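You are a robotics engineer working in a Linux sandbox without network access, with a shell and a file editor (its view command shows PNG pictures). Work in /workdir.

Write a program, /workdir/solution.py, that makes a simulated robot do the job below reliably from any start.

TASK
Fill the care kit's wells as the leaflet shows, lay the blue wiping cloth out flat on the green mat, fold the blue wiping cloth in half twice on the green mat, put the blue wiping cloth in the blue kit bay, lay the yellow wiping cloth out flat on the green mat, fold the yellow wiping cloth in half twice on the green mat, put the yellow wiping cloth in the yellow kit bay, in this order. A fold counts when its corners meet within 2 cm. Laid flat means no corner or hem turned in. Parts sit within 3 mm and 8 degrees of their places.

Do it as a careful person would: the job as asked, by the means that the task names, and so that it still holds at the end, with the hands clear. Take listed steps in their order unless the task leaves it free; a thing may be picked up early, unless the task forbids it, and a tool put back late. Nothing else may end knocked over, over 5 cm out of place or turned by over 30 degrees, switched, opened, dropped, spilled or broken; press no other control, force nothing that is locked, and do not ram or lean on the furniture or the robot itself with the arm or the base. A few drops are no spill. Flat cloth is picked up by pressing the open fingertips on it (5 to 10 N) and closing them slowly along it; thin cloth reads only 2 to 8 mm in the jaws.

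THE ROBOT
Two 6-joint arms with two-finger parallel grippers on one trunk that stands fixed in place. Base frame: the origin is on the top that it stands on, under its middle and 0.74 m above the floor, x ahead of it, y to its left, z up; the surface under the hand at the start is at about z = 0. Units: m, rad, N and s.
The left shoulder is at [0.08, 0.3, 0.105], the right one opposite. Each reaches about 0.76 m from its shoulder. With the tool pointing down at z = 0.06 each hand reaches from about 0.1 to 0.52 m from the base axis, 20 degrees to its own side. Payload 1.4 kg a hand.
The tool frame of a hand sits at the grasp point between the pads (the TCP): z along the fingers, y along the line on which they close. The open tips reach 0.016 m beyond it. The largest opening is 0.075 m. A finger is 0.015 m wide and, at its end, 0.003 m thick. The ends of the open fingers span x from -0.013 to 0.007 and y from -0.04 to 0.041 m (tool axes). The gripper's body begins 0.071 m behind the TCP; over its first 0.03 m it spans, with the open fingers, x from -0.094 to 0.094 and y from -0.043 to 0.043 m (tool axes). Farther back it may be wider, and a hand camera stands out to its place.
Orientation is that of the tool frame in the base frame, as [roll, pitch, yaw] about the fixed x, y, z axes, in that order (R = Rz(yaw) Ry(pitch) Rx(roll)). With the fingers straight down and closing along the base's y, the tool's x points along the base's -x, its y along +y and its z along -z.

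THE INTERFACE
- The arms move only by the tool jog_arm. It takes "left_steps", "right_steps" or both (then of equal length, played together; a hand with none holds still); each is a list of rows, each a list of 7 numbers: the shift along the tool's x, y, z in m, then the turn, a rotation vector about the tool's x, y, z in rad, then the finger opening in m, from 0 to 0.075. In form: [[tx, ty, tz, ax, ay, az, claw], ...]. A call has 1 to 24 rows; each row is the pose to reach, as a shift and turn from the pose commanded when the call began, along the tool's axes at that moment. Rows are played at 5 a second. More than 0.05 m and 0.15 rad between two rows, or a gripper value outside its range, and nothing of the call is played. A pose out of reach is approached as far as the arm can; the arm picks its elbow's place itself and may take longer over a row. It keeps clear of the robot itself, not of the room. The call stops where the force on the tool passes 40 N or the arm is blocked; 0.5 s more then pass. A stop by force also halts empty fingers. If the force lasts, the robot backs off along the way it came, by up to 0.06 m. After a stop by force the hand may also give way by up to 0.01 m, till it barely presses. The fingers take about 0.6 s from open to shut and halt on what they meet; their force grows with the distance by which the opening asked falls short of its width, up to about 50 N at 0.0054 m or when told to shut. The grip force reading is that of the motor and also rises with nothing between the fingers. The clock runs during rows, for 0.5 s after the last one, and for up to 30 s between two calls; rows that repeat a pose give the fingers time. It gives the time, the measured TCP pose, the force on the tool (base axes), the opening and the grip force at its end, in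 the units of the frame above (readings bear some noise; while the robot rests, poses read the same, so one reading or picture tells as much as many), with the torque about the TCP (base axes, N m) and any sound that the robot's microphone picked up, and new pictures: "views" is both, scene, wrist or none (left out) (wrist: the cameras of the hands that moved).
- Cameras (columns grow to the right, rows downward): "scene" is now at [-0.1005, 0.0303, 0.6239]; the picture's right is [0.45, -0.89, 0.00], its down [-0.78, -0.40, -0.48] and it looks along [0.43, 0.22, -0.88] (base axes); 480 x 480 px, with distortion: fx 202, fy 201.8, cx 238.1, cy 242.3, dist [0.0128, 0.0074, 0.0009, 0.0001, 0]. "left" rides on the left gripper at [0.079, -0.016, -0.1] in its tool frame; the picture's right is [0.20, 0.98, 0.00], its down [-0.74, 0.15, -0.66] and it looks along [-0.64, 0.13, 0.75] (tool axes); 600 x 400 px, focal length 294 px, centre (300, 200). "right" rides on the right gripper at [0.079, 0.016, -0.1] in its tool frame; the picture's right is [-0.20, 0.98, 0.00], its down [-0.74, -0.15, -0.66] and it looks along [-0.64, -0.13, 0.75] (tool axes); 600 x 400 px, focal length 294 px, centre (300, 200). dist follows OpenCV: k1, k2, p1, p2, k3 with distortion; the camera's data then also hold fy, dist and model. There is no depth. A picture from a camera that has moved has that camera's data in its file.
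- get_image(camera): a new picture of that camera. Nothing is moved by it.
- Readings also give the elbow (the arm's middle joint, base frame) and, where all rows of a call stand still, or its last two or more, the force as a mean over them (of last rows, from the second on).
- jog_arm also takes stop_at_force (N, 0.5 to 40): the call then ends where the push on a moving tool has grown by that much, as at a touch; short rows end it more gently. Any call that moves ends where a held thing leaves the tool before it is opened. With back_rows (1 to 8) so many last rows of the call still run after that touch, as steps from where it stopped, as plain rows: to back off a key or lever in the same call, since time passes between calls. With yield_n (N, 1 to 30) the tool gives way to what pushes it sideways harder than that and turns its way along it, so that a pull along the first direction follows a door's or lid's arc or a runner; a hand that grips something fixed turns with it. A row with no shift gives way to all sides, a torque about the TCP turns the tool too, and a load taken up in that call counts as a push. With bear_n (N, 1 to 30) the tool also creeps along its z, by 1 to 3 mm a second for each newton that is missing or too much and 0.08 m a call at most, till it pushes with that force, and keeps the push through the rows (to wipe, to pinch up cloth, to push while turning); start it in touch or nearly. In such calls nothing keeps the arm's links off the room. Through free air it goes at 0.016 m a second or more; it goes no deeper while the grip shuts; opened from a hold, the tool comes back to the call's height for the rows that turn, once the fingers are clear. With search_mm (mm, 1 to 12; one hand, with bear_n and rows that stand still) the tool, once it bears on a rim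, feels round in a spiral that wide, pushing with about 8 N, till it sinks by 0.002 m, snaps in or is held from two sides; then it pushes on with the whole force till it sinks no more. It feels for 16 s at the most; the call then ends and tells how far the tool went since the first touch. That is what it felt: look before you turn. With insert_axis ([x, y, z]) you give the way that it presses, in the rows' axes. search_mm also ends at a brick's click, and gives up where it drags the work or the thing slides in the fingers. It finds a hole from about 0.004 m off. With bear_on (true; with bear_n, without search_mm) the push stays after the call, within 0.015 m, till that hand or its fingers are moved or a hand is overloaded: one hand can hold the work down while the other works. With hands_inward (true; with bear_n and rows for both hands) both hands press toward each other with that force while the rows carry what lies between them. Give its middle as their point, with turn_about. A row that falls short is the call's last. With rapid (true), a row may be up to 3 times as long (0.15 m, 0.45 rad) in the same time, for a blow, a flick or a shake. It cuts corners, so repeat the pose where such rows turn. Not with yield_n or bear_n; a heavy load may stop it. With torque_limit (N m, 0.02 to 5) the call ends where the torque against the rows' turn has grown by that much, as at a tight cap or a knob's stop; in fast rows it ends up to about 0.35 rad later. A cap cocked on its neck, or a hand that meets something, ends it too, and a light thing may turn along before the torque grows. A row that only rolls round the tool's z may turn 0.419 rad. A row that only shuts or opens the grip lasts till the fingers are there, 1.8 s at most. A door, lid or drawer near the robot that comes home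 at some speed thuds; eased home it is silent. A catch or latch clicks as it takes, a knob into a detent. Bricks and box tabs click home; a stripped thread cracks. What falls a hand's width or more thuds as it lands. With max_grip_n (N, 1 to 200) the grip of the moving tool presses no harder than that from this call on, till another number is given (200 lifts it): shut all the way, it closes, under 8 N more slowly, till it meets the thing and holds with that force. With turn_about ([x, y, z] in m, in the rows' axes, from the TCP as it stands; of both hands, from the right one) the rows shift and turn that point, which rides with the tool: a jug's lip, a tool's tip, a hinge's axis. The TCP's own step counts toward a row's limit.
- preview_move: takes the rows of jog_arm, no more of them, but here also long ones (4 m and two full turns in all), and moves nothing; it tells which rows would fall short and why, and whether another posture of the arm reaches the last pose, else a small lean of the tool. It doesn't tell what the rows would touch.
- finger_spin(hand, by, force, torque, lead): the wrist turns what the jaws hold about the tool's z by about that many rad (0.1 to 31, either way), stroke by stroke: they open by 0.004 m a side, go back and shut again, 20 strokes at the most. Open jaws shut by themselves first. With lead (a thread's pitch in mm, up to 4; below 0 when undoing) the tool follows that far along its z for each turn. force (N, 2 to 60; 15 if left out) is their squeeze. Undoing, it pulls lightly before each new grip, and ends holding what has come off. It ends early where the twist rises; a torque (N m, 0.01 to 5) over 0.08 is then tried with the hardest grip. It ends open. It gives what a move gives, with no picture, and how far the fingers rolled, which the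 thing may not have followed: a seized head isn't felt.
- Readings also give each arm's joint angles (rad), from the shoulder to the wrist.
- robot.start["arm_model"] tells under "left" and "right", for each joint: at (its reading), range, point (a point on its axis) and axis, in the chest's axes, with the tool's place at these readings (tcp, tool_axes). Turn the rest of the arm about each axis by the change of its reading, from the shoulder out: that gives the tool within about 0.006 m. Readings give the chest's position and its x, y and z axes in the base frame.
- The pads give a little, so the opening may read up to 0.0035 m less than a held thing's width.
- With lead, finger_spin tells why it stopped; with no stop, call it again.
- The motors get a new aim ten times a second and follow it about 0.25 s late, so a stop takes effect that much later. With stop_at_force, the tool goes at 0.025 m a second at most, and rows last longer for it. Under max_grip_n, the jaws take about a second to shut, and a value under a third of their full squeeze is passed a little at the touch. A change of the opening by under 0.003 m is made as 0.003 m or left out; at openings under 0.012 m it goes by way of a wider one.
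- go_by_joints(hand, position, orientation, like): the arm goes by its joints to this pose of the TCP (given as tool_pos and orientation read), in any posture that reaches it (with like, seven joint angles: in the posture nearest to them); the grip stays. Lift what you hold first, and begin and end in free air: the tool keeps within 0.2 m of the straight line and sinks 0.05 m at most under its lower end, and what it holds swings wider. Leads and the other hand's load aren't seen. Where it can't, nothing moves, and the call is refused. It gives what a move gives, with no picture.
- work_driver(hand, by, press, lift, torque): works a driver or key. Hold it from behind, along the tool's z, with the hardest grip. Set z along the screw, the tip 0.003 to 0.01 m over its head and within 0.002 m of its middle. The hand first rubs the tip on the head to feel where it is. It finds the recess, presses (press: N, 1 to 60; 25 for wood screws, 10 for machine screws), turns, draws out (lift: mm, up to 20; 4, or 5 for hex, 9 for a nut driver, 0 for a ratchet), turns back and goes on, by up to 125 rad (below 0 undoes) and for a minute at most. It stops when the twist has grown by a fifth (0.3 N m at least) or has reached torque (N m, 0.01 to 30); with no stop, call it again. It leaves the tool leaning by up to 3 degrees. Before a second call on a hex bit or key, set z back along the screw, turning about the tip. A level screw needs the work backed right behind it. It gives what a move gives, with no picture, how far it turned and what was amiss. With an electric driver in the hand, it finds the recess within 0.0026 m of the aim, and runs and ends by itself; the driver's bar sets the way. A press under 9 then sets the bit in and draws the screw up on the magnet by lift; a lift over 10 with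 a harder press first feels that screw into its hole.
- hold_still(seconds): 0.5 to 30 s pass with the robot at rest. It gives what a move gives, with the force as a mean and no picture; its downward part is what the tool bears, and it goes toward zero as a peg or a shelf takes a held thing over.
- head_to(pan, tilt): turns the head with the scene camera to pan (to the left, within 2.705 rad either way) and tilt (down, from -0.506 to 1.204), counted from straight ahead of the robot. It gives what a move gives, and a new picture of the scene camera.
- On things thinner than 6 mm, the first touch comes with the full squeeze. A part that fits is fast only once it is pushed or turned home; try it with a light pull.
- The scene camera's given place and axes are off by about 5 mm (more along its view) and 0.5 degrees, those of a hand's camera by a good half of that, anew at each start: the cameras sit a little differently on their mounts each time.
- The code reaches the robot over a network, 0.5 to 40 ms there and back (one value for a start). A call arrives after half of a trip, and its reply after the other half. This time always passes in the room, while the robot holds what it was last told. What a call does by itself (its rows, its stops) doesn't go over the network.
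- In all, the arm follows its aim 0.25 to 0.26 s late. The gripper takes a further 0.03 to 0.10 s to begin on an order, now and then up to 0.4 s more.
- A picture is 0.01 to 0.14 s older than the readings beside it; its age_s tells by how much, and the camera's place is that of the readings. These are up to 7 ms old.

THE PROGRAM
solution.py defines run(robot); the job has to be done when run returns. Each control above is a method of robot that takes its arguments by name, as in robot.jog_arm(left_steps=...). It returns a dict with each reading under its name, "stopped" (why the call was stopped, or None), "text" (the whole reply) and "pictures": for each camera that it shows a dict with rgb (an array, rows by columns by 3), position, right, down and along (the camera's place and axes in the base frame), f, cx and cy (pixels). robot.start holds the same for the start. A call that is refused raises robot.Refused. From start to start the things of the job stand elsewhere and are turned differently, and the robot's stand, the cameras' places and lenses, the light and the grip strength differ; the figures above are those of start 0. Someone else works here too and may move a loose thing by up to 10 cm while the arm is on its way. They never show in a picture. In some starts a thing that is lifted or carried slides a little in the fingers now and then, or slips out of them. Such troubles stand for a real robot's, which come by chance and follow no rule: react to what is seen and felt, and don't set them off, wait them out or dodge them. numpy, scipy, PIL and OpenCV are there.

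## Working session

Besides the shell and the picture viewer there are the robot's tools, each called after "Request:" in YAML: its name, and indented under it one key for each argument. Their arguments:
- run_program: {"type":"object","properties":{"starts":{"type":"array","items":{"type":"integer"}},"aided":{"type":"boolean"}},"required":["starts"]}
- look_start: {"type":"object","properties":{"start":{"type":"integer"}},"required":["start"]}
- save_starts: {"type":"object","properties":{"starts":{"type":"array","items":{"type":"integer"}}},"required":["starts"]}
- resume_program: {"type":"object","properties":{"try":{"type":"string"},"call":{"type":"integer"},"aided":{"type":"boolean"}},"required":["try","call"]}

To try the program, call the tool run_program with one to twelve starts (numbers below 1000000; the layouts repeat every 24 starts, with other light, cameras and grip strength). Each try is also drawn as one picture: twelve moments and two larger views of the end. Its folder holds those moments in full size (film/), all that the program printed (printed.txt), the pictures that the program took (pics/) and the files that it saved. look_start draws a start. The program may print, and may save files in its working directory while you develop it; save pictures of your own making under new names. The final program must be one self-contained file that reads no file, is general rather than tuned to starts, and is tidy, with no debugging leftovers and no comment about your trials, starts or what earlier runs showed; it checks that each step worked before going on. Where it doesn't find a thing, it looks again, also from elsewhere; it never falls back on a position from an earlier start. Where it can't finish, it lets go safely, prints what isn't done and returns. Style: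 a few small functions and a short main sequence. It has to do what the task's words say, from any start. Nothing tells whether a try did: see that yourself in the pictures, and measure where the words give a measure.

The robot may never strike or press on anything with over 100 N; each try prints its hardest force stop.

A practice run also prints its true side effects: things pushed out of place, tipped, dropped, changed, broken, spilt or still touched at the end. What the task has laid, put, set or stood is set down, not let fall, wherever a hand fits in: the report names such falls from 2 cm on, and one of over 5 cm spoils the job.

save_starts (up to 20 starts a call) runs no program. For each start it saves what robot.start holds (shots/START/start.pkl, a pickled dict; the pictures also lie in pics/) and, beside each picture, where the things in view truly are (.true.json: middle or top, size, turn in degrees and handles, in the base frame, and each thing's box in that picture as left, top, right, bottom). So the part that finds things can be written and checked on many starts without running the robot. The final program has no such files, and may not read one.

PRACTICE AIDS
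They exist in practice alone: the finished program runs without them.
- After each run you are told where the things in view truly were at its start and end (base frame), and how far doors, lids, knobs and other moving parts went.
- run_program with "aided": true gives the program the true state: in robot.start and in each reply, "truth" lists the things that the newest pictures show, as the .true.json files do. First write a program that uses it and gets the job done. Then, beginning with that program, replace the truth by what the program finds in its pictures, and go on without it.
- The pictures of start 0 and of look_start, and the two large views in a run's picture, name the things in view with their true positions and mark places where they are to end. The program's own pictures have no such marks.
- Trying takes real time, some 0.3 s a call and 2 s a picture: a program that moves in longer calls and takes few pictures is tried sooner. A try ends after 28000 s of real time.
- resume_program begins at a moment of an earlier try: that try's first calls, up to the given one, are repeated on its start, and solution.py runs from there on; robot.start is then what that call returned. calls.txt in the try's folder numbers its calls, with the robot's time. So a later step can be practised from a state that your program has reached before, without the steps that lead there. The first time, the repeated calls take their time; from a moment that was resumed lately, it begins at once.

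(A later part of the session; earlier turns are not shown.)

```bash
cd /workdir; cat tmp/ed.py; wc -l src/*.py; cat src/core.py
```

```text
import re
def sub(path, old, new, count=1):
    s=open(path).read(); assert old in s, old[:60]; open(path,'w').write(s.replace(old,new,count))
def func(path, name, new, indent=''):
    """replace a whole def"""
    s=open(path).read(); a=s.index(f'\n{indent}def {name}(')+1
    m=re.search(r'\n\n+(?=' + (r'\S' if not indent else r'(?:    )?\S') + ')', s[a:]); b=a+m.start() if m else len(s.rstrip('\n'))
    new=new.strip('\n')
    open(path,'w').write(s[:a]+new+s[b:] if new else s[:a]+s[b:].lstrip('\n'))
C,P,L='/workdir/src/core.py','/workdir/src/parts.py','/workdir/src/cloth.py'
  664 src/cloth.py
  574 src/core.py
   21 src/main.py
  420 src/parts.py
 1679 total
"""Fills the care kit's wells, then spreads, folds and stows the two wiping cloths."""
import contextlib
import itertools
from collections import namedtuple

import cv2
import numpy as np
from scipy import ndimage
from scipy.interpolate import CubicHermiteSpline
from scipy.spatial import KDTree
from scipy.spatial.transform import Rotation

UP = np.array([0.0, 0.0, 1.0])
OPEN = 0.075
TIP = np.array([-0.003, 0.0, 0.016])
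MAT_HALF, MAT_TOP = 0.185, 0.002
HEAD_POLE = np.array([-0.02, 0.0, 0.0])

# The tray's frame lies midway between its bays: x towards the blue bay, y towards the wells.
TRAY_BOX, TRAY_TOP, TRAY_FLOOR = (-0.196, 0.196, -0.0985, 0.1825), 0.024, 0.0045
BAY_HALF, PAD_HALF, WELL_ROW, WELL_PLAY = 0.095, 0.091, 0.142, 0.0008
HIDDEN, SHADE, BLACK, WHITE, RED, ORANGE, YELLOW, GREEN, DEEP_GREEN, BLUE, PURPLE = range(11)
BAY_X = {BLUE: 0.097, YELLOW: -0.097}

# The parts in the leaflet's order. A band is (foot, top, half length, half width, colour).
Part = namedtuple("Part", "name well_x round grip_z bands")
PARTS = (
    Part("cleaner bottle", -0.1627, True, 0.058, ((0, .033, .021, .021, BLUE), (.033, .074, .021, .021, WHITE),
                                                  (.074, .082, .021, .021, BLUE), (.094, .110, .011, .011, WHITE))),
    Part("defoamer bottle", -0.1038, True, 0.040, ((0, .023, .016, .016, ORANGE), (.023, .054, .016, .016, WHITE),
                                                   (.054, .061, .016, .016, ORANGE), (.070, .085, .010, .010, BLACK))),
    Part("test strip tube", -0.0528, True, 0.050, ((0, .029, .013, .013, YELLOW), (.029, .056, .013, .013, WHITE),
                                                   (.056, .062, .013, .013, YELLOW), (.062, .074, .014, .014, WHITE))),
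    Part("grease pot", 0.0063, True, 0.022, ((0, .033, .023, .023, WHITE), (.033, .044, .024, .024, RED))),
    Part("drain stopper", 0.0712, True, 0.022, ((0, .027, .018, .018, BLACK), (.027, .040, .0203, .0203, BLACK))),
    Part("fuse case", 0.1242, False, 0.024, ((0, .036, .022, .011, PURPLE), (.036, .046, .023, .012, PURPLE))),
    Part("hand brush", 0.1722, False, 0.019, ((0, .028, .028, .015, DEEP_GREEN), (.028, .044, .025, .012, WHITE))),
)


class Trouble(Exception):
    """A step did not come out as it should."""


# ---------------------------------------------------------------- geometry

def frame(shift=(0, 0, 0), turn=(0, 0, 0)):
    """Homogeneous transforms from shifts and rotation vectors; both may be stacks."""
    shift, turn = np.broadcast_arrays(np.asarray(shift, float), np.asarray(turn, float))
    out = np.zeros(shift.shape[:-1] + (4, 4))
    out[..., :3, :3] = Rotation.from_rotvec(turn.reshape(-1, 3).copy()).as_matrix().reshape(turn.shape + (3,))
    out[..., :3, 3], out[..., 3, 3] = shift, 1
    return out


def level(x, y, yaw=0.0, z=0.0):
    return frame((x, y, z), (0, 0, yaw))


def apply(pose, points):
    return np.asarray(points) @ np.swapaxes(pose[..., :3, :3], -1, -2) + (
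        pose[..., :3, 3] if np.ndim(points) == 1 else pose[..., None, :3, 3])


def turn_of(pose):
    return Rotation.from_matrix(pose[..., :3, :3]).as_rotvec()


def raised(pose, by):
    return frame(UP * by) @ pose


def heading(vector):
    return np.arctan2(vector[..., 1], vector[..., 0])


def ahead(yaw):
    return np.stack([np.cos(yaw), np.sin(yaw), np.zeros_like(yaw)], -1)


def wrap(angle, period=2 * np.pi):
    return (angle + period / 2) % period - period / 2


def norm(vector):
    return np.linalg.norm(vector, axis=-1)


def unit(vector):
    return vector / (norm(vector)[..., None] + 1e-12)


def hand_pose(tip, yaw, tilt=0.0, cant=0.0):
    """The tool with its fingertips at `tip` and its camera facing `yaw`. The fingers point that way by `tilt`,
    and to the right of it by `cant`."""
    yaw, tilt, cant = (np.asarray(angle, float)[..., None] for angle in (yaw, tilt, cant))
    return frame(tip, yaw * UP) @ frame(turn=cant * [-1, 0, 0]) @ frame(turn=(np.pi - tilt) * [0, 1, 0]) @ frame(-TIP)


def tip_of(pose):
    return apply(pose, TIP)


def between(first, last, count=8):
    """`count` poses on the straight way from `first` (left out) to `last`."""
    share = np.arange(1, count + 1)[:, None] / count
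    step = np.linalg.inv(first) @ last
    return first @ frame(share * step[:3, 3], share * turn_of(step))


# ---------------------------------------------------------------- arms

class Arm:
    """One arm's kinematics, as read and as corrected by the errors that the pictures reveal."""
    JOINTS = [0, 1, 3, 4, 5, 6]
    STIFFNESS = np.array([80, 80, 80, 10, 10, 10])
    STRAIGHT_ELBOW = 0.24
    # Joint zeros, sag, backlash, the base's place and the camera's mount.
    ERROR_SPREAD = np.r_[.008, .012, .015, .03, .03, .03, [.015] * 3, [.05] * 3, [.002] * 6,
                         [.003] * 3, .006, .015, .004, [.003] * 3, [.005] * 3]

    def __init__(self, side, start, errors):
        self.side, self.errors = side, errors
        model, chest = start["arm_model"][side], np.array(start["chest position"])
        self.at, self.limits, self.axes = (np.array(model[key])[self.JOINTS] for key in ("at", "range", "axis"))
        self.points = np.array(model["point"])[self.JOINTS] + chest
        self.tool = frame(model["tcp"] + chest, Rotation.from_matrix(np.transpose(model["tool_axes"])).as_rotvec())
        self.base = self.points[0] * [1, 1, 0]
        self.straighten()
        self.read(start)
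        self.mount = np.linalg.inv(self.chain(self.q)[-1] @ self.tool) @ camera_pose(start["pictures"][side])
        self.command, self.goal, self.grip = self.q, self.q, OPEN

    def straighten(self):
        """Restates the model with the arm pointing ahead and the wrist in its plane, as `inverse` needs it."""
        straight = np.r_[0, self.at[1:4], self.limits[4].mean(), 0]
        links = self.chain(straight)
        self.points = np.array([apply(link, point) for link, point in zip(links, self.points)])
        self.axes = np.array([link[:3, :3] @ axis for link, axis in zip(links, self.axes)])
        self.at, self.tool = straight, links[-1] @ self.tool
        self.wrist = self.points[5] + self.axes[5] * ((self.points[4] - self.points[5]) @ self.axes[5])

    def read(self, reply):
        self.q = np.array(reply[self.side + "_joint angles"])[self.JOINTS]
        self.width = reply[self.side + "_gripper_width"]

    def chain(self, q):
        turns = frame(self.points, (q - self.at)[..., None] * self.axes) @ frame(-self.points)
        return list(itertools.accumulate(np.moveaxis(turns, -3, 0), np.matmul))

    def inverse(self, pose):
        """Joint angles for poses as read; NaN where the arm is too short."""
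        wrist = apply(pose @ np.linalg.inv(self.tool), self.wrist) - self.base
        swing = heading(wrist)
        rest = (np.linalg.inv(frame(turn=swing[..., None] * UP) @ self.tool) @ pose)[..., :3, :3]
        pitch = np.arctan2(rest[..., 0, 2], rest[..., 2, 2])
        yaw, roll = np.arcsin(-rest[..., 1, 2].clip(-1, 1)), np.arctan2(rest[..., 1, 0], rest[..., 1, 1])
        knots = (np.vstack([self.points[1:4], self.wrist]) - self.base) @ [1, 0, 1j]
        upper, fore, hand = np.diff(knots)
        span = norm(wrist[..., :2]) + 1j * wrist[..., 2] - hand * np.exp(-1j * pitch) - knots[0]
        with np.errstate(invalid="ignore"):
            bend = np.arccos((abs(upper) ** 2 + abs(span) ** 2 - abs(fore) ** 2) / (2 * abs(upper) * abs(span)))
            elbow = abs(upper) * np.exp(1j * (np.angle(span) + bend))
            first, second = np.angle(upper / elbow), np.angle(fore / (span - elbow))
        signs = np.sign([self.axes[0, 2], 1, 1, 1, self.axes[4] @ self.tool[:3, 0], self.axes[5] @ self.tool[:3, 2]])
        return self.at + signs * np.stack([swing, first, second - first, pitch - second, yaw, roll], -1)

    def levers(self, q, spot, force):
        """The joints' torques that make this spot of the hand push with that force."""
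        links = self.chain(q)
        return np.stack([np.cross(link[..., :3, :3] @ axis, apply(links[-1], spot) - apply(link, point)) @ force
                         for link, point, axis in zip(links, self.points, self.axes)], -1)

    def windup(self, force):
        """How far the soft joints have to be sent beyond their goal for the fingertips to push with this force."""
        return self.levers(self.goal, apply(self.tool, TIP), force) / self.STIFFNESS

    def true_pose(self, q, errors=None, lag=0.0):
        zero, sag, backlash, base, _ = np.split(self.errors if errors is None else errors, 5, -1)
        levers = self.levers(q, self.wrist + 0.06 * self.tool[:3, 2], -UP)
        bent = self.chain(q + zero + sag * levers + backlash * np.tanh(lag / 0.002))[-1] @ self.tool
        return frame(self.base + base[..., :3], base[..., 3:]) @ frame(-self.base) @ bent

    def camera(self, errors):
        mount = frame(errors[..., 24:27], errors[..., 27:30])
        return self.true_pose(self.q, errors, self.command - self.q) @ self.mount @ mount

    @property
    def pose(self):
        """Where the tool truly is."""
        return self.true_pose(self.q, lag=self.command - self.q)

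    @property
    def aim(self):
        """Where the tool was last sent."""
        return self.true_pose(self.goal)

    def solve(self, pose):
        """Joint angles that truly bring the tool to these poses."""
        q = self.inverse(pose)
        for _ in range(3):
            near = np.where(np.isnan(q), self.at, q)
            q = self.inverse(self.chain(near)[-1] @ self.tool @ np.linalg.inv(self.true_pose(near)) @ pose)
        return q

    def leeway(self, pose):
        """How far the hand stays from the arm's own base and from the head's pole at these poses."""
        spots = apply(pose, [self.mount[:3, 3], 0 * UP, *itertools.product((-0.09, 0.005), (-0.05, 0.05), [-0.07])])
        from_base = (spots - self.base - UP * spots[..., 2:].clip(max=0.1)) * [1, 0.8, 1]
        return np.minimum(norm(from_base), norm((spots - HEAD_POLE)[..., :2])).min(-1) - 0.094

    def room(self, pose):
        """How far (about rad) the arm stays from its limits at these poses; below zero where they are out of reach."""
        q = self.solve(pose)
        ends = (np.minimum(q - self.limits[:, 0], self.limits[:, 1] - q) - [0, 0, .2, 0, .2, 0]).min(-1)
        return np.nan_to_num(np.min([ends, (q[..., 2] - self.STRAIGHT_ELBOW) / 5, 10 * self.leeway(pose)], 0), nan=-9.0)

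    def unwound(self, pose, room):
        """These poses, turned about the fingers as far as the wrist's roll needs."""
        for _ in range(2):
            roll = self.inverse(pose)[..., 5]
            pose = pose @ frame(TIP, (roll.clip(*self.limits[5] + [room, -room]) - roll)[..., None]
                                * (self.axes[5] @ self.tool[:3, :3])) @ frame(-TIP)
        return pose

    def leaned(self, pose, room=0.04):
        """These poses, with the fingers leaning in or out about their tips as far as the joints need."""
        if (self.room(pose) >= room).all():
            return pose
        tip = tip_of(pose)
        leans = np.multiply.outer(np.radians(sorted(range(-40, 100), key=abs)), unit(np.cross(tip - self.base, UP)))
        poses = self.unwound(frame(tip, leans) @ frame(-tip) @ pose, room + 0.07)
        rooms = self.room(poses).clip(max=room)
        if (beyond := rooms.max(0) < -0.1).any():
            raise Trouble(f"the {self.side} hand does not reach {tip[beyond][0].round(2)}")
        return np.take_along_axis(poses, (rooms - 0.03 * norm(leans)).argmax(0)[None, ..., None, None], 0)[0]

    def rows(self, path, grips):
        steps = np.linalg.inv(self.chain(self.command)[-1] @ self.tool) @ self.chain(path)[-1] @ self.tool
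        return np.c_[steps[:, :3, 3], turn_of(steps), np.clip(grips, 0, OPEN)].tolist()


# ---------------------------------------------------------------- pictures

def camera_pose(picture):
    axes = np.transpose([picture["right"], picture["down"], picture["along"]])
    return frame(picture["position"], Rotation.from_matrix(axes).as_rotvec())


def colour_labels(rgb):
    hue, saturation, value = cv2.split(cv2.cvtColor(rgb / np.float32(255), cv2.COLOR_RGB2HSV))
    by_hue = np.array([RED, ORANGE, YELLOW, GREEN, BLUE, PURPLE, RED], np.uint8)
    labels = by_hue[np.digitize(hue, [9, 33, 75, 180, 238, 310])]
    plain = (saturation < np.where(labels == BLUE, 0.42, 0.3)) | (saturation * value < np.where(labels == BLUE, .13, .08))
    labels[plain] = np.where(value[plain] < 0.43, BLACK, WHITE)
    if (green := labels == GREEN).sum() > 2000:
        vivid = saturation + 0.3 * (value / np.median(value[green]) - 1).clip(0)
        labels[green & (vivid > np.percentile(saturation[green], 30) + 0.15)] = DEEP_GREEN
    return labels


def finger_corners(width, side):
    """The corners of one finger in the tool's frame."""
    ends = (((-0.008, 0.002), 0.003, 0.016), ((-0.075, 0.010), 0.026, -0.062), ((-0.09, 0.008), 0.022, -0.085))
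    return np.array([(x, side * (width / 2 + y), z) for xs, thick, z in ends for x in xs for y in (0, thick)])


class View:
    """A picture with its colours labelled and its camera's true pose."""

    def __init__(self, picture, arm=None):
        self.focal = np.array([picture["f"], picture.get("fy", picture["f"])])
        self.centre = np.array([picture["cx"], picture["cy"]]) - 0.5
        self.pose, rgb = camera_pose(picture), np.ascontiguousarray(picture["rgb"])
        if "dist" in picture:
            matrix = np.vstack([np.c_[np.diag(self.focal), self.centre], [0, 0, 1]])
            rgb = cv2.undistort(rgb, matrix, np.array(picture["dist"], float))
        self.rgb = cv2.GaussianBlur(rgb.astype(np.float32), (0, 0), 0.7)
        self.labels = colour_labels(self.rgb)
        if arm:
            self.hide_hand(self.pose @ np.linalg.inv(arm.mount @ frame(arm.errors[24:27], arm.errors[27:])), arm.width)

    def hide_hand(self, tool, width):
        near = np.zeros(self.labels.shape, np.uint8)
        near[int(0.8 * len(near)):] = 1
        for side in (-1, 1):
            outline = self.project(apply(tool, finger_corners(width, side)))
            cv2.fillConvexPoly(near, cv2.convexHull(outline.astype(np.int32)), 1)
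        dark = (self.labels == BLACK) & (cv2.dilate(near, np.ones((21, 21))) > 0)
        self.labels[dark | (cv2.erode(near, np.ones((13, 13))) > 0)] = HIDDEN
< truncated lines 307-325 >
...nts, tangents, outward, colours, reach):
        """Seeks each model point's edge within `reach` pixels. SHADE stands for an edge that is darker inside.

        Gives which edges were found, their pixels and their normals."""
        pixels = self.project(points)
        normals = unit((self.project(points + 1e-4 * tangents) - pixels) @ [[0, 1], [-1, 0]])
        normals *= np.sign(((self.project(points + 1e-4 * outward) - pixels) * normals).sum(1))[:, None]
        offsets = np.arange(-np.ceil(reach) - 3, np.ceil(reach) + 3.1, 0.5)
        track = (pixels[:, None] + normals[:, None] * offsets[:, None]).astype(np.float32)
        rgb, labels = cv2.remap(self.rgb, track, None, cv2.INTER_LINEAR), self.label_at(track)
        change, inner, outer, own = rgb[:, 7:-5] - rgb[:, 5:-7], labels[:, :-12], labels[:, 12:], colours[:, None]
        strength = np.where(own == SHADE, change.mean(2), np.abs(change) @ [0.3, 0.5, 0.2])
        beside = np.where(own == GREEN, outer < YELLOW, (outer != own) | (own == DEEP_GREEN))
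        fits = np.where(own == SHADE, np.maximum(inner, outer) <= WHITE, (inner == own) & beside)
        fits &= (np.minimum(inner, outer) != HIDDEN) & (strength >= ndimage.maximum_filter1d(strength, 3).clip(4))
        best = np.where(fits, strength, 0)[:, 1:-1].argmax(1) + 1
        every = np.arange(len(points))
        before, peak, after = (strength[every, best + k] for k in (-1, 0, 1))
        offset = offsets[best + 6] + 0.25 * (before - after) / np.minimum(before - 2 * peak + after, -1e-6)
        found = fits[every, best]
        return found, (pixels + normals * offset[:, None])[found], normals[found]


def robust_step(slopes, misses, stiffness, drift, reach):
    """A change of parameters that removes the pixel misses, held back by a prior and deaf to outliers."""
    step = np.zeros(len(drift))
    for scale in reach * np.array([1, 0.5, 0.25, 0.15, 0.15]):
        weights = 1 / (1 + ((misses + slopes @ step) / scale) ** 2) ** 2 / max(1, reach / 4) ** 2
        certainty = stiffness + slopes.T @ (slopes * weights[:, None])
        step = -np.linalg.solve(certainty, slopes.T @ (weights * misses) + stiffness @ drift)
    return step, certainty


def box_outline(left, right, near, far, count):
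    """Points on a rectangle's sides, clear of its corners, and their outward directions."""
    outward = np.repeat(ahead(np.arange(4) * np.pi / 2).round(), count, 0)
    square = outward + np.cross(UP, outward) * np.tile(np.linspace(-0.85, 0.85, count), 4)[:, None]
    return square * [(right - left) / 2, (far - near) / 2, 0] + [(left + right) / 2, (near + far) / 2, 0], outward


def mat_edges(eye):
    points, outward = box_outline(-MAT_HALF, MAT_HALF, -MAT_HALF, MAT_HALF, 40)
    points[:, 2] = np.where(((eye - points) * outward).sum(1) < 0, MAT_TOP, 0)
    return points, outward, np.full(len(points), GREEN)


def tray_edges(eye):
    points, outward = box_outline(*TRAY_BOX, 30)
    points[:, 2] = np.where(((eye - points) * outward).sum(1) < 0, TRAY_TOP, 0)
    edges = [(points, outward, SHADE)]
    for colour, x in BAY_X.items():
        points, outward = box_outline(x - PAD_HALF, x + PAD_HALF, -PAD_HALF, PAD_HALF, 16)
        seen = ((eye - points) * outward).sum(1) < 0.1 * eye[2]
        edges.append((points[seen] + UP * TRAY_FLOOR, outward[seen], colour))
    for part in PARTS:
        along, across = np.add(part.bands[0][2:4], WELL_PLAY)
        ring = ahead(np.arange(20) * np.pi / 10)
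        points, outward = (ring * along, ring) if part.round else box_outline(-across, across, -along, along, 5)
        edges.append((points + [part.well_x, WELL_ROW, TRAY_TOP], outward, SHADE))
    points, outward, colours = zip(*edges)
    return np.vstack(points), np.vstack(outward), np.repeat(colours, [len(group) for group in points])


# ---------------------------------------------------------------- the robot at its table

class Rig:
    """Moves the arms and takes pictures. Each picture of the mat or the tray refines one joint estimate of
    their places and of the arms' and cameras' errors."""
    LEFT, RIGHT, SCENE, MAT, TRAY, SHOT = (slice(a, b) for a, b in itertools.pairwise((0, 30, 60, 66, 69, 72, 78)))
    SPREAD = np.r_[Arm.ERROR_SPREAD, Arm.ERROR_SPREAD, .006, .006, .012, [.01] * 3, [.02, .02, .06] * 2,
                   [.0007] * 3, [.003] * 3]

    def __init__(self, robot):
        self.robot = robot
        self.state, self.doubt = np.zeros(len(self.SPREAD)), np.diag(self.SPREAD ** 2)
        self.left = Arm("left", robot.start, self.state[self.LEFT])
        self.right = Arm("right", robot.start, self.state[self.RIGHT])
        self.arms = (self.left, self.right)

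    @property
    def mat(self):
        return level(*self.state[self.MAT])

    @property
    def tray(self):
        return level(*self.state[self.TRAY])

    def snap(self, arm=None):
        name = arm.side if arm else "scene"
        return View(self.robot.get_image(camera=name)["pictures"][name], arm)

    def look(self, arm=None):
        return self.register(self.snap(arm), arm)

    def register(self, view, arm):
        """Fits the edges of the mat and the tray to the view, and gives it back with its true pose."""
        given = view.pose

        def camera(state):
            scene, shot = state[..., self.SCENE], state[..., self.SHOT]
            pose = (arm.camera(state[..., self.LEFT if arm is self.left else self.RIGHT]) if arm
                    else given @ frame(scene[..., :3], scene[..., 3:]))
            return pose @ frame(shot[..., :3], shot[..., 3:])

        self.state[self.SHOT] = self.doubt[self.SHOT] = self.doubt[:, self.SHOT] = 0
        self.doubt[self.SHOT, self.SHOT] = np.diag(self.SPREAD[self.SHOT] ** 2)
        prior, stiffness = self.state.copy(), np.linalg.inv(self.doubt)
        for reach in (32, 16, 8, 4, 3, 2.5):
            states = self.state + 1e-6 * np.eye(len(prior) + 1, len(prior), -1)
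            cameras = camera(states)
            view.pose = cameras[0]
            misses = np.hstack([self.edge_misses(view, cameras, states[:, part], model, reach)
                                for part, model in ((self.MAT, mat_edges), (self.TRAY, tray_edges))])
            slopes = (misses[1:] - misses[0]).T / 1e-6
            expected = np.sqrt(((slopes @ self.doubt) * slopes).sum(1))
            likely = np.abs(misses[0] - slopes @ (self.state - prior)) < 3.5 * expected + 1
            step, certainty = robust_step(slopes[likely], misses[0, likely], stiffness, self.state - prior, reach)
            self.state += step
        self.doubt, view.pose = np.linalg.inv(certainty), camera(self.state)
        return view

    @staticmethod
    def edge_misses(view, cameras, places, model, reach):
        places = frame(places * [1, 1, 0], places * UP)
        local, outward, colours = model(apply(np.linalg.inv(places[0]), view.eye))
        if reach > 8:
            local, outward, colours = (values[colours != SHADE] for values in (local, outward, colours))
        outward = outward @ places[0, :3, :3].T
        found, pixels, normals = view.edges(apply(places[0], local), np.cross(UP, outward), outward, colours, reach)
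        return ((view.project(apply(places, local[found]), cameras) - pixels) * normals).sum(-1)

    def jog(self, **arguments):
        try:
            reply = self.robot.jog_arm(**arguments)
        except self.robot.Refused as refusal:
            raise Trouble(f"the robot refused a move: {refusal}") from refusal
        for arm in self.arms:
            arm.read(reply)
        return reply

    def rebase(self, arm):
        """Makes the measured pose the commanded one, after a move that the robot has cut short."""
        pose = arm.chain(arm.q)[-1] @ arm.tool
        with contextlib.suppress(self.robot.Refused):
            self.robot.go_by_joints(hand=arm.side, position=pose[:3, 3].tolist(),
                                    orientation=Rotation.from_matrix(pose[:3, :3]).as_euler("xyz").tolist())

    def play(self, paths, grips=None, trimmed=False, **options):
        """Plays joint paths, one for each arm that moves. `trimmed` keeps the correction that `settle` found."""
        count = len(next(iter(paths.values())))
        grips = {arm: np.broadcast_to((grips or {}).get(arm, arm.grip), count) for arm in paths}
        trims = {arm: (arm.command - arm.goal) * trimmed for arm in paths}
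        paths = {arm: np.clip(path, *(arm.limits + [0.005, -0.005]).T) for arm, path in paths.items()}
        for chunk in np.array_split(np.arange(count), -(-count // 24)):
            rows = {arm.side + "_steps": arm.rows(path[chunk] + trims[arm], grips[arm][chunk])
                    for arm, path in paths.items()}
            reply = self.jog(**rows, **options)
            short = "out of reach" in reply["text"]
            stopped = reply["stopped"] or short and "the robot cut a move short"
            for arm, path in paths.items():
                if short:
                    self.rebase(arm)
                arm.goal, arm.grip = arm.q if stopped else path[chunk[-1]], grips[arm][chunk[-1]]
                arm.command = arm.q if stopped else arm.goal + trims[arm]
            if stopped:
                raise Trouble(stopped)

    def follow(self, paths, speed=0.15, grips=None, rest=0, **options):
        """Plays finely spaced joint paths at this speed of the faster hand, then rests for so many rows."""
        if any(np.isnan(path).any() for path in paths.values()):
            raise Trouble("a move leads out of reach")
        tools = np.array([arm.chain(path)[-1] @ arm.tool for arm, path in paths.items()])
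        steps = np.linalg.inv(tools[:, :-1]) @ tools[:, 1:]
        turns = norm(turn_of(steps.reshape(-1, 4, 4))).reshape(len(paths), -1)
        clock = np.r_[0, np.cumsum(np.maximum(norm(steps[..., :3, 3]) * 5 / speed, turns / 0.13).max(0) + 1e-9)]
        ticks = np.r_[np.linspace(0, clock[-1], int(clock[-1]) + 2)[1:], [clock[-1]] * rest]
        self.play({arm: np.transpose([np.interp(ticks, clock, angles) for angles in path.T])
                   for arm, path in paths.items()}, grips, **options)

    def move(self, ways, room=0.01, **options):
        """Takes the hands in straight lines through their poses; they lean wherever the reach needs it."""
        poses = {arm: np.concatenate([*map(between, [arm.aim, *way], way)]) for arm, way in ways.items()}
        self.follow({arm: np.vstack([arm.goal, arm.solve(arm.leaned(way, room))]) for arm, way in poses.items()}, **options)

    def swing(self, poses, grips=None):
        """Takes each arm to its pose by turning the joints evenly; for free air."""
        self.follow({arm: np.linspace(arm.command, arm.solve(pose), 30) for arm, pose in poses.items()}, 0.23, grips, 1)

    def set_grip(self, arm, widths, **options):
        self.play({arm: np.tile(arm.goal, (len(widths), 1))}, {arm: widths}, trimmed=True, **options)

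    def press(self, arms, force):
        """Has the fingertips push with this force from where they are, until the next move that is not `trimmed`."""
        goals = {arm: arm.goal for arm in arms}
        self.play({arm: arm.goal + [arm.windup(force * UP / 2), arm.windup(force)] for arm in arms})
        for arm, goal in goals.items():
            arm.goal = goal

    def settle(self, arm):
        """Works the joints' friction and the load's sag off, until the fingertips are where they were sent."""
        goal, tip = arm.goal, tip_of(arm.aim)
        for _ in range(4):
            if norm(tip_of(arm.pose) - tip) < 0.0012:
                break
            self.play({arm: (arm.command + 0.7 * np.clip(goal - arm.q, -0.03, 0.03))[None]})
        arm.goal = goal

    def viewpoint(self, arm, eye, target):
        """A pose that shows `target` in the free part of the hand's picture, from `eye` or a little lower."""
        for drop in np.arange(0, 0.15, 0.02):
            place = np.asarray(eye) - UP * drop
            sight = unit(np.asarray(target) - place)
            facing = Rotation.align_vectors([sight], [[0, -0.22, 1]])[0].as_rotvec()
            rolls = np.linspace(0, 2 * np.pi, 72, endpoint=False)[:, None] * sight
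            poses = frame(place, rolls) @ frame(turn=facing) @ np.linalg.inv(arm.mount)
            poses = poses[arm.room(poses) > 0.04]
            if len(poses):
                return poses[np.abs(arm.solve(poses) - arm.goal).max(1).argmin()]
        raise Trouble(f"the {arm.side} camera cannot look at {np.round(target, 2)}")

    def look_from(self, arm, eye, target):
        self.swing({arm: self.viewpoint(arm, eye, target)}, {arm: OPEN})
        return self.look(arm)


def patches(view, colour, height):
    """The patches of one colour on the table, seen at that height, as (area, points), the largest first."""
    step = 0.004
    grid = np.stack(np.meshgrid(np.arange(0, 0.65, step), np.arange(-0.5, 0.95, step), [height]), -1)[:, :, 0]
    marks, count = ndimage.label(ndimage.binary_opening(view.label_at(view.project(grid)) == colour))
    found = [grid[marks == mark] for mark in range(1, count + 1)]
    return sorted(((len(points) * step ** 2, points) for points in found), key=lambda patch: -patch[0])


def find_square(view, colour, side, fill):
    """The middle and the turn of a square patch of that colour and size, or None."""
    for area, points in patches(view, colour, MAT_TOP):
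        middle, sides, angle = cv2.minAreaRect(points[:, :2].astype(np.float32))
        if np.abs(np.divide(sides, side) - 1).max() < 0.17 and area > fill * np.prod(sides):
            return np.r_[middle, wrap(np.radians(angle), np.pi / 2)]
    return None


def find_mat_and_tray(rig):
    """Finds both in the scene camera's picture, with the left arm turned out of its way."""
    rig.robot.head_to(pan=0.35, tilt=1.0)
    rig.move({arm: [arm.leaned(raised(arm.aim, 0.1))] for arm in rig.arms})
    squares = {}
    for swing in (-0.7, 0.9, -0.95, 0.5):
        rig.swing({rig.left: hand_pose(rig.left.base + 0.48 * ahead(swing) + 0.2 * UP, swing, 0.65)})
        view = rig.snap()
        for colour, side, fill in ((GREEN, 2 * MAT_HALF, 0.6), (BLUE, 2 * PAD_HALF, 0.7), (YELLOW, 2 * PAD_HALF, 0.7)):
            square = find_square(view, colour, side, fill)
            if square is not None:
                squares[colour] = square
        if len(squares) == 3 and abs(norm((squares[BLUE] - squares[YELLOW])[:2]) - 2 * BAY_X[BLUE]) < 0.03:
            rig.state[rig.MAT] = squares[GREEN]
            rig.state[rig.TRAY] = *(squares[BLUE] + squares[YELLOW])[:2] / 2, heading(squares[BLUE] - squares[YELLOW])
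            return rig.register(view, None)
    raise Trouble("the mat and the tray were not found")


def find_tray_again(rig):
    """Fits the tray anew from above, in case it has been pushed; gives the view."""
    rig.doubt[rig.TRAY, rig.TRAY] += np.diag(rig.SPREAD[rig.TRAY] ** 2)
    return rig.look_from(rig.left, apply(rig.tray, (0, -0.04, 0.34)), rig.tray[:3, 3])
```

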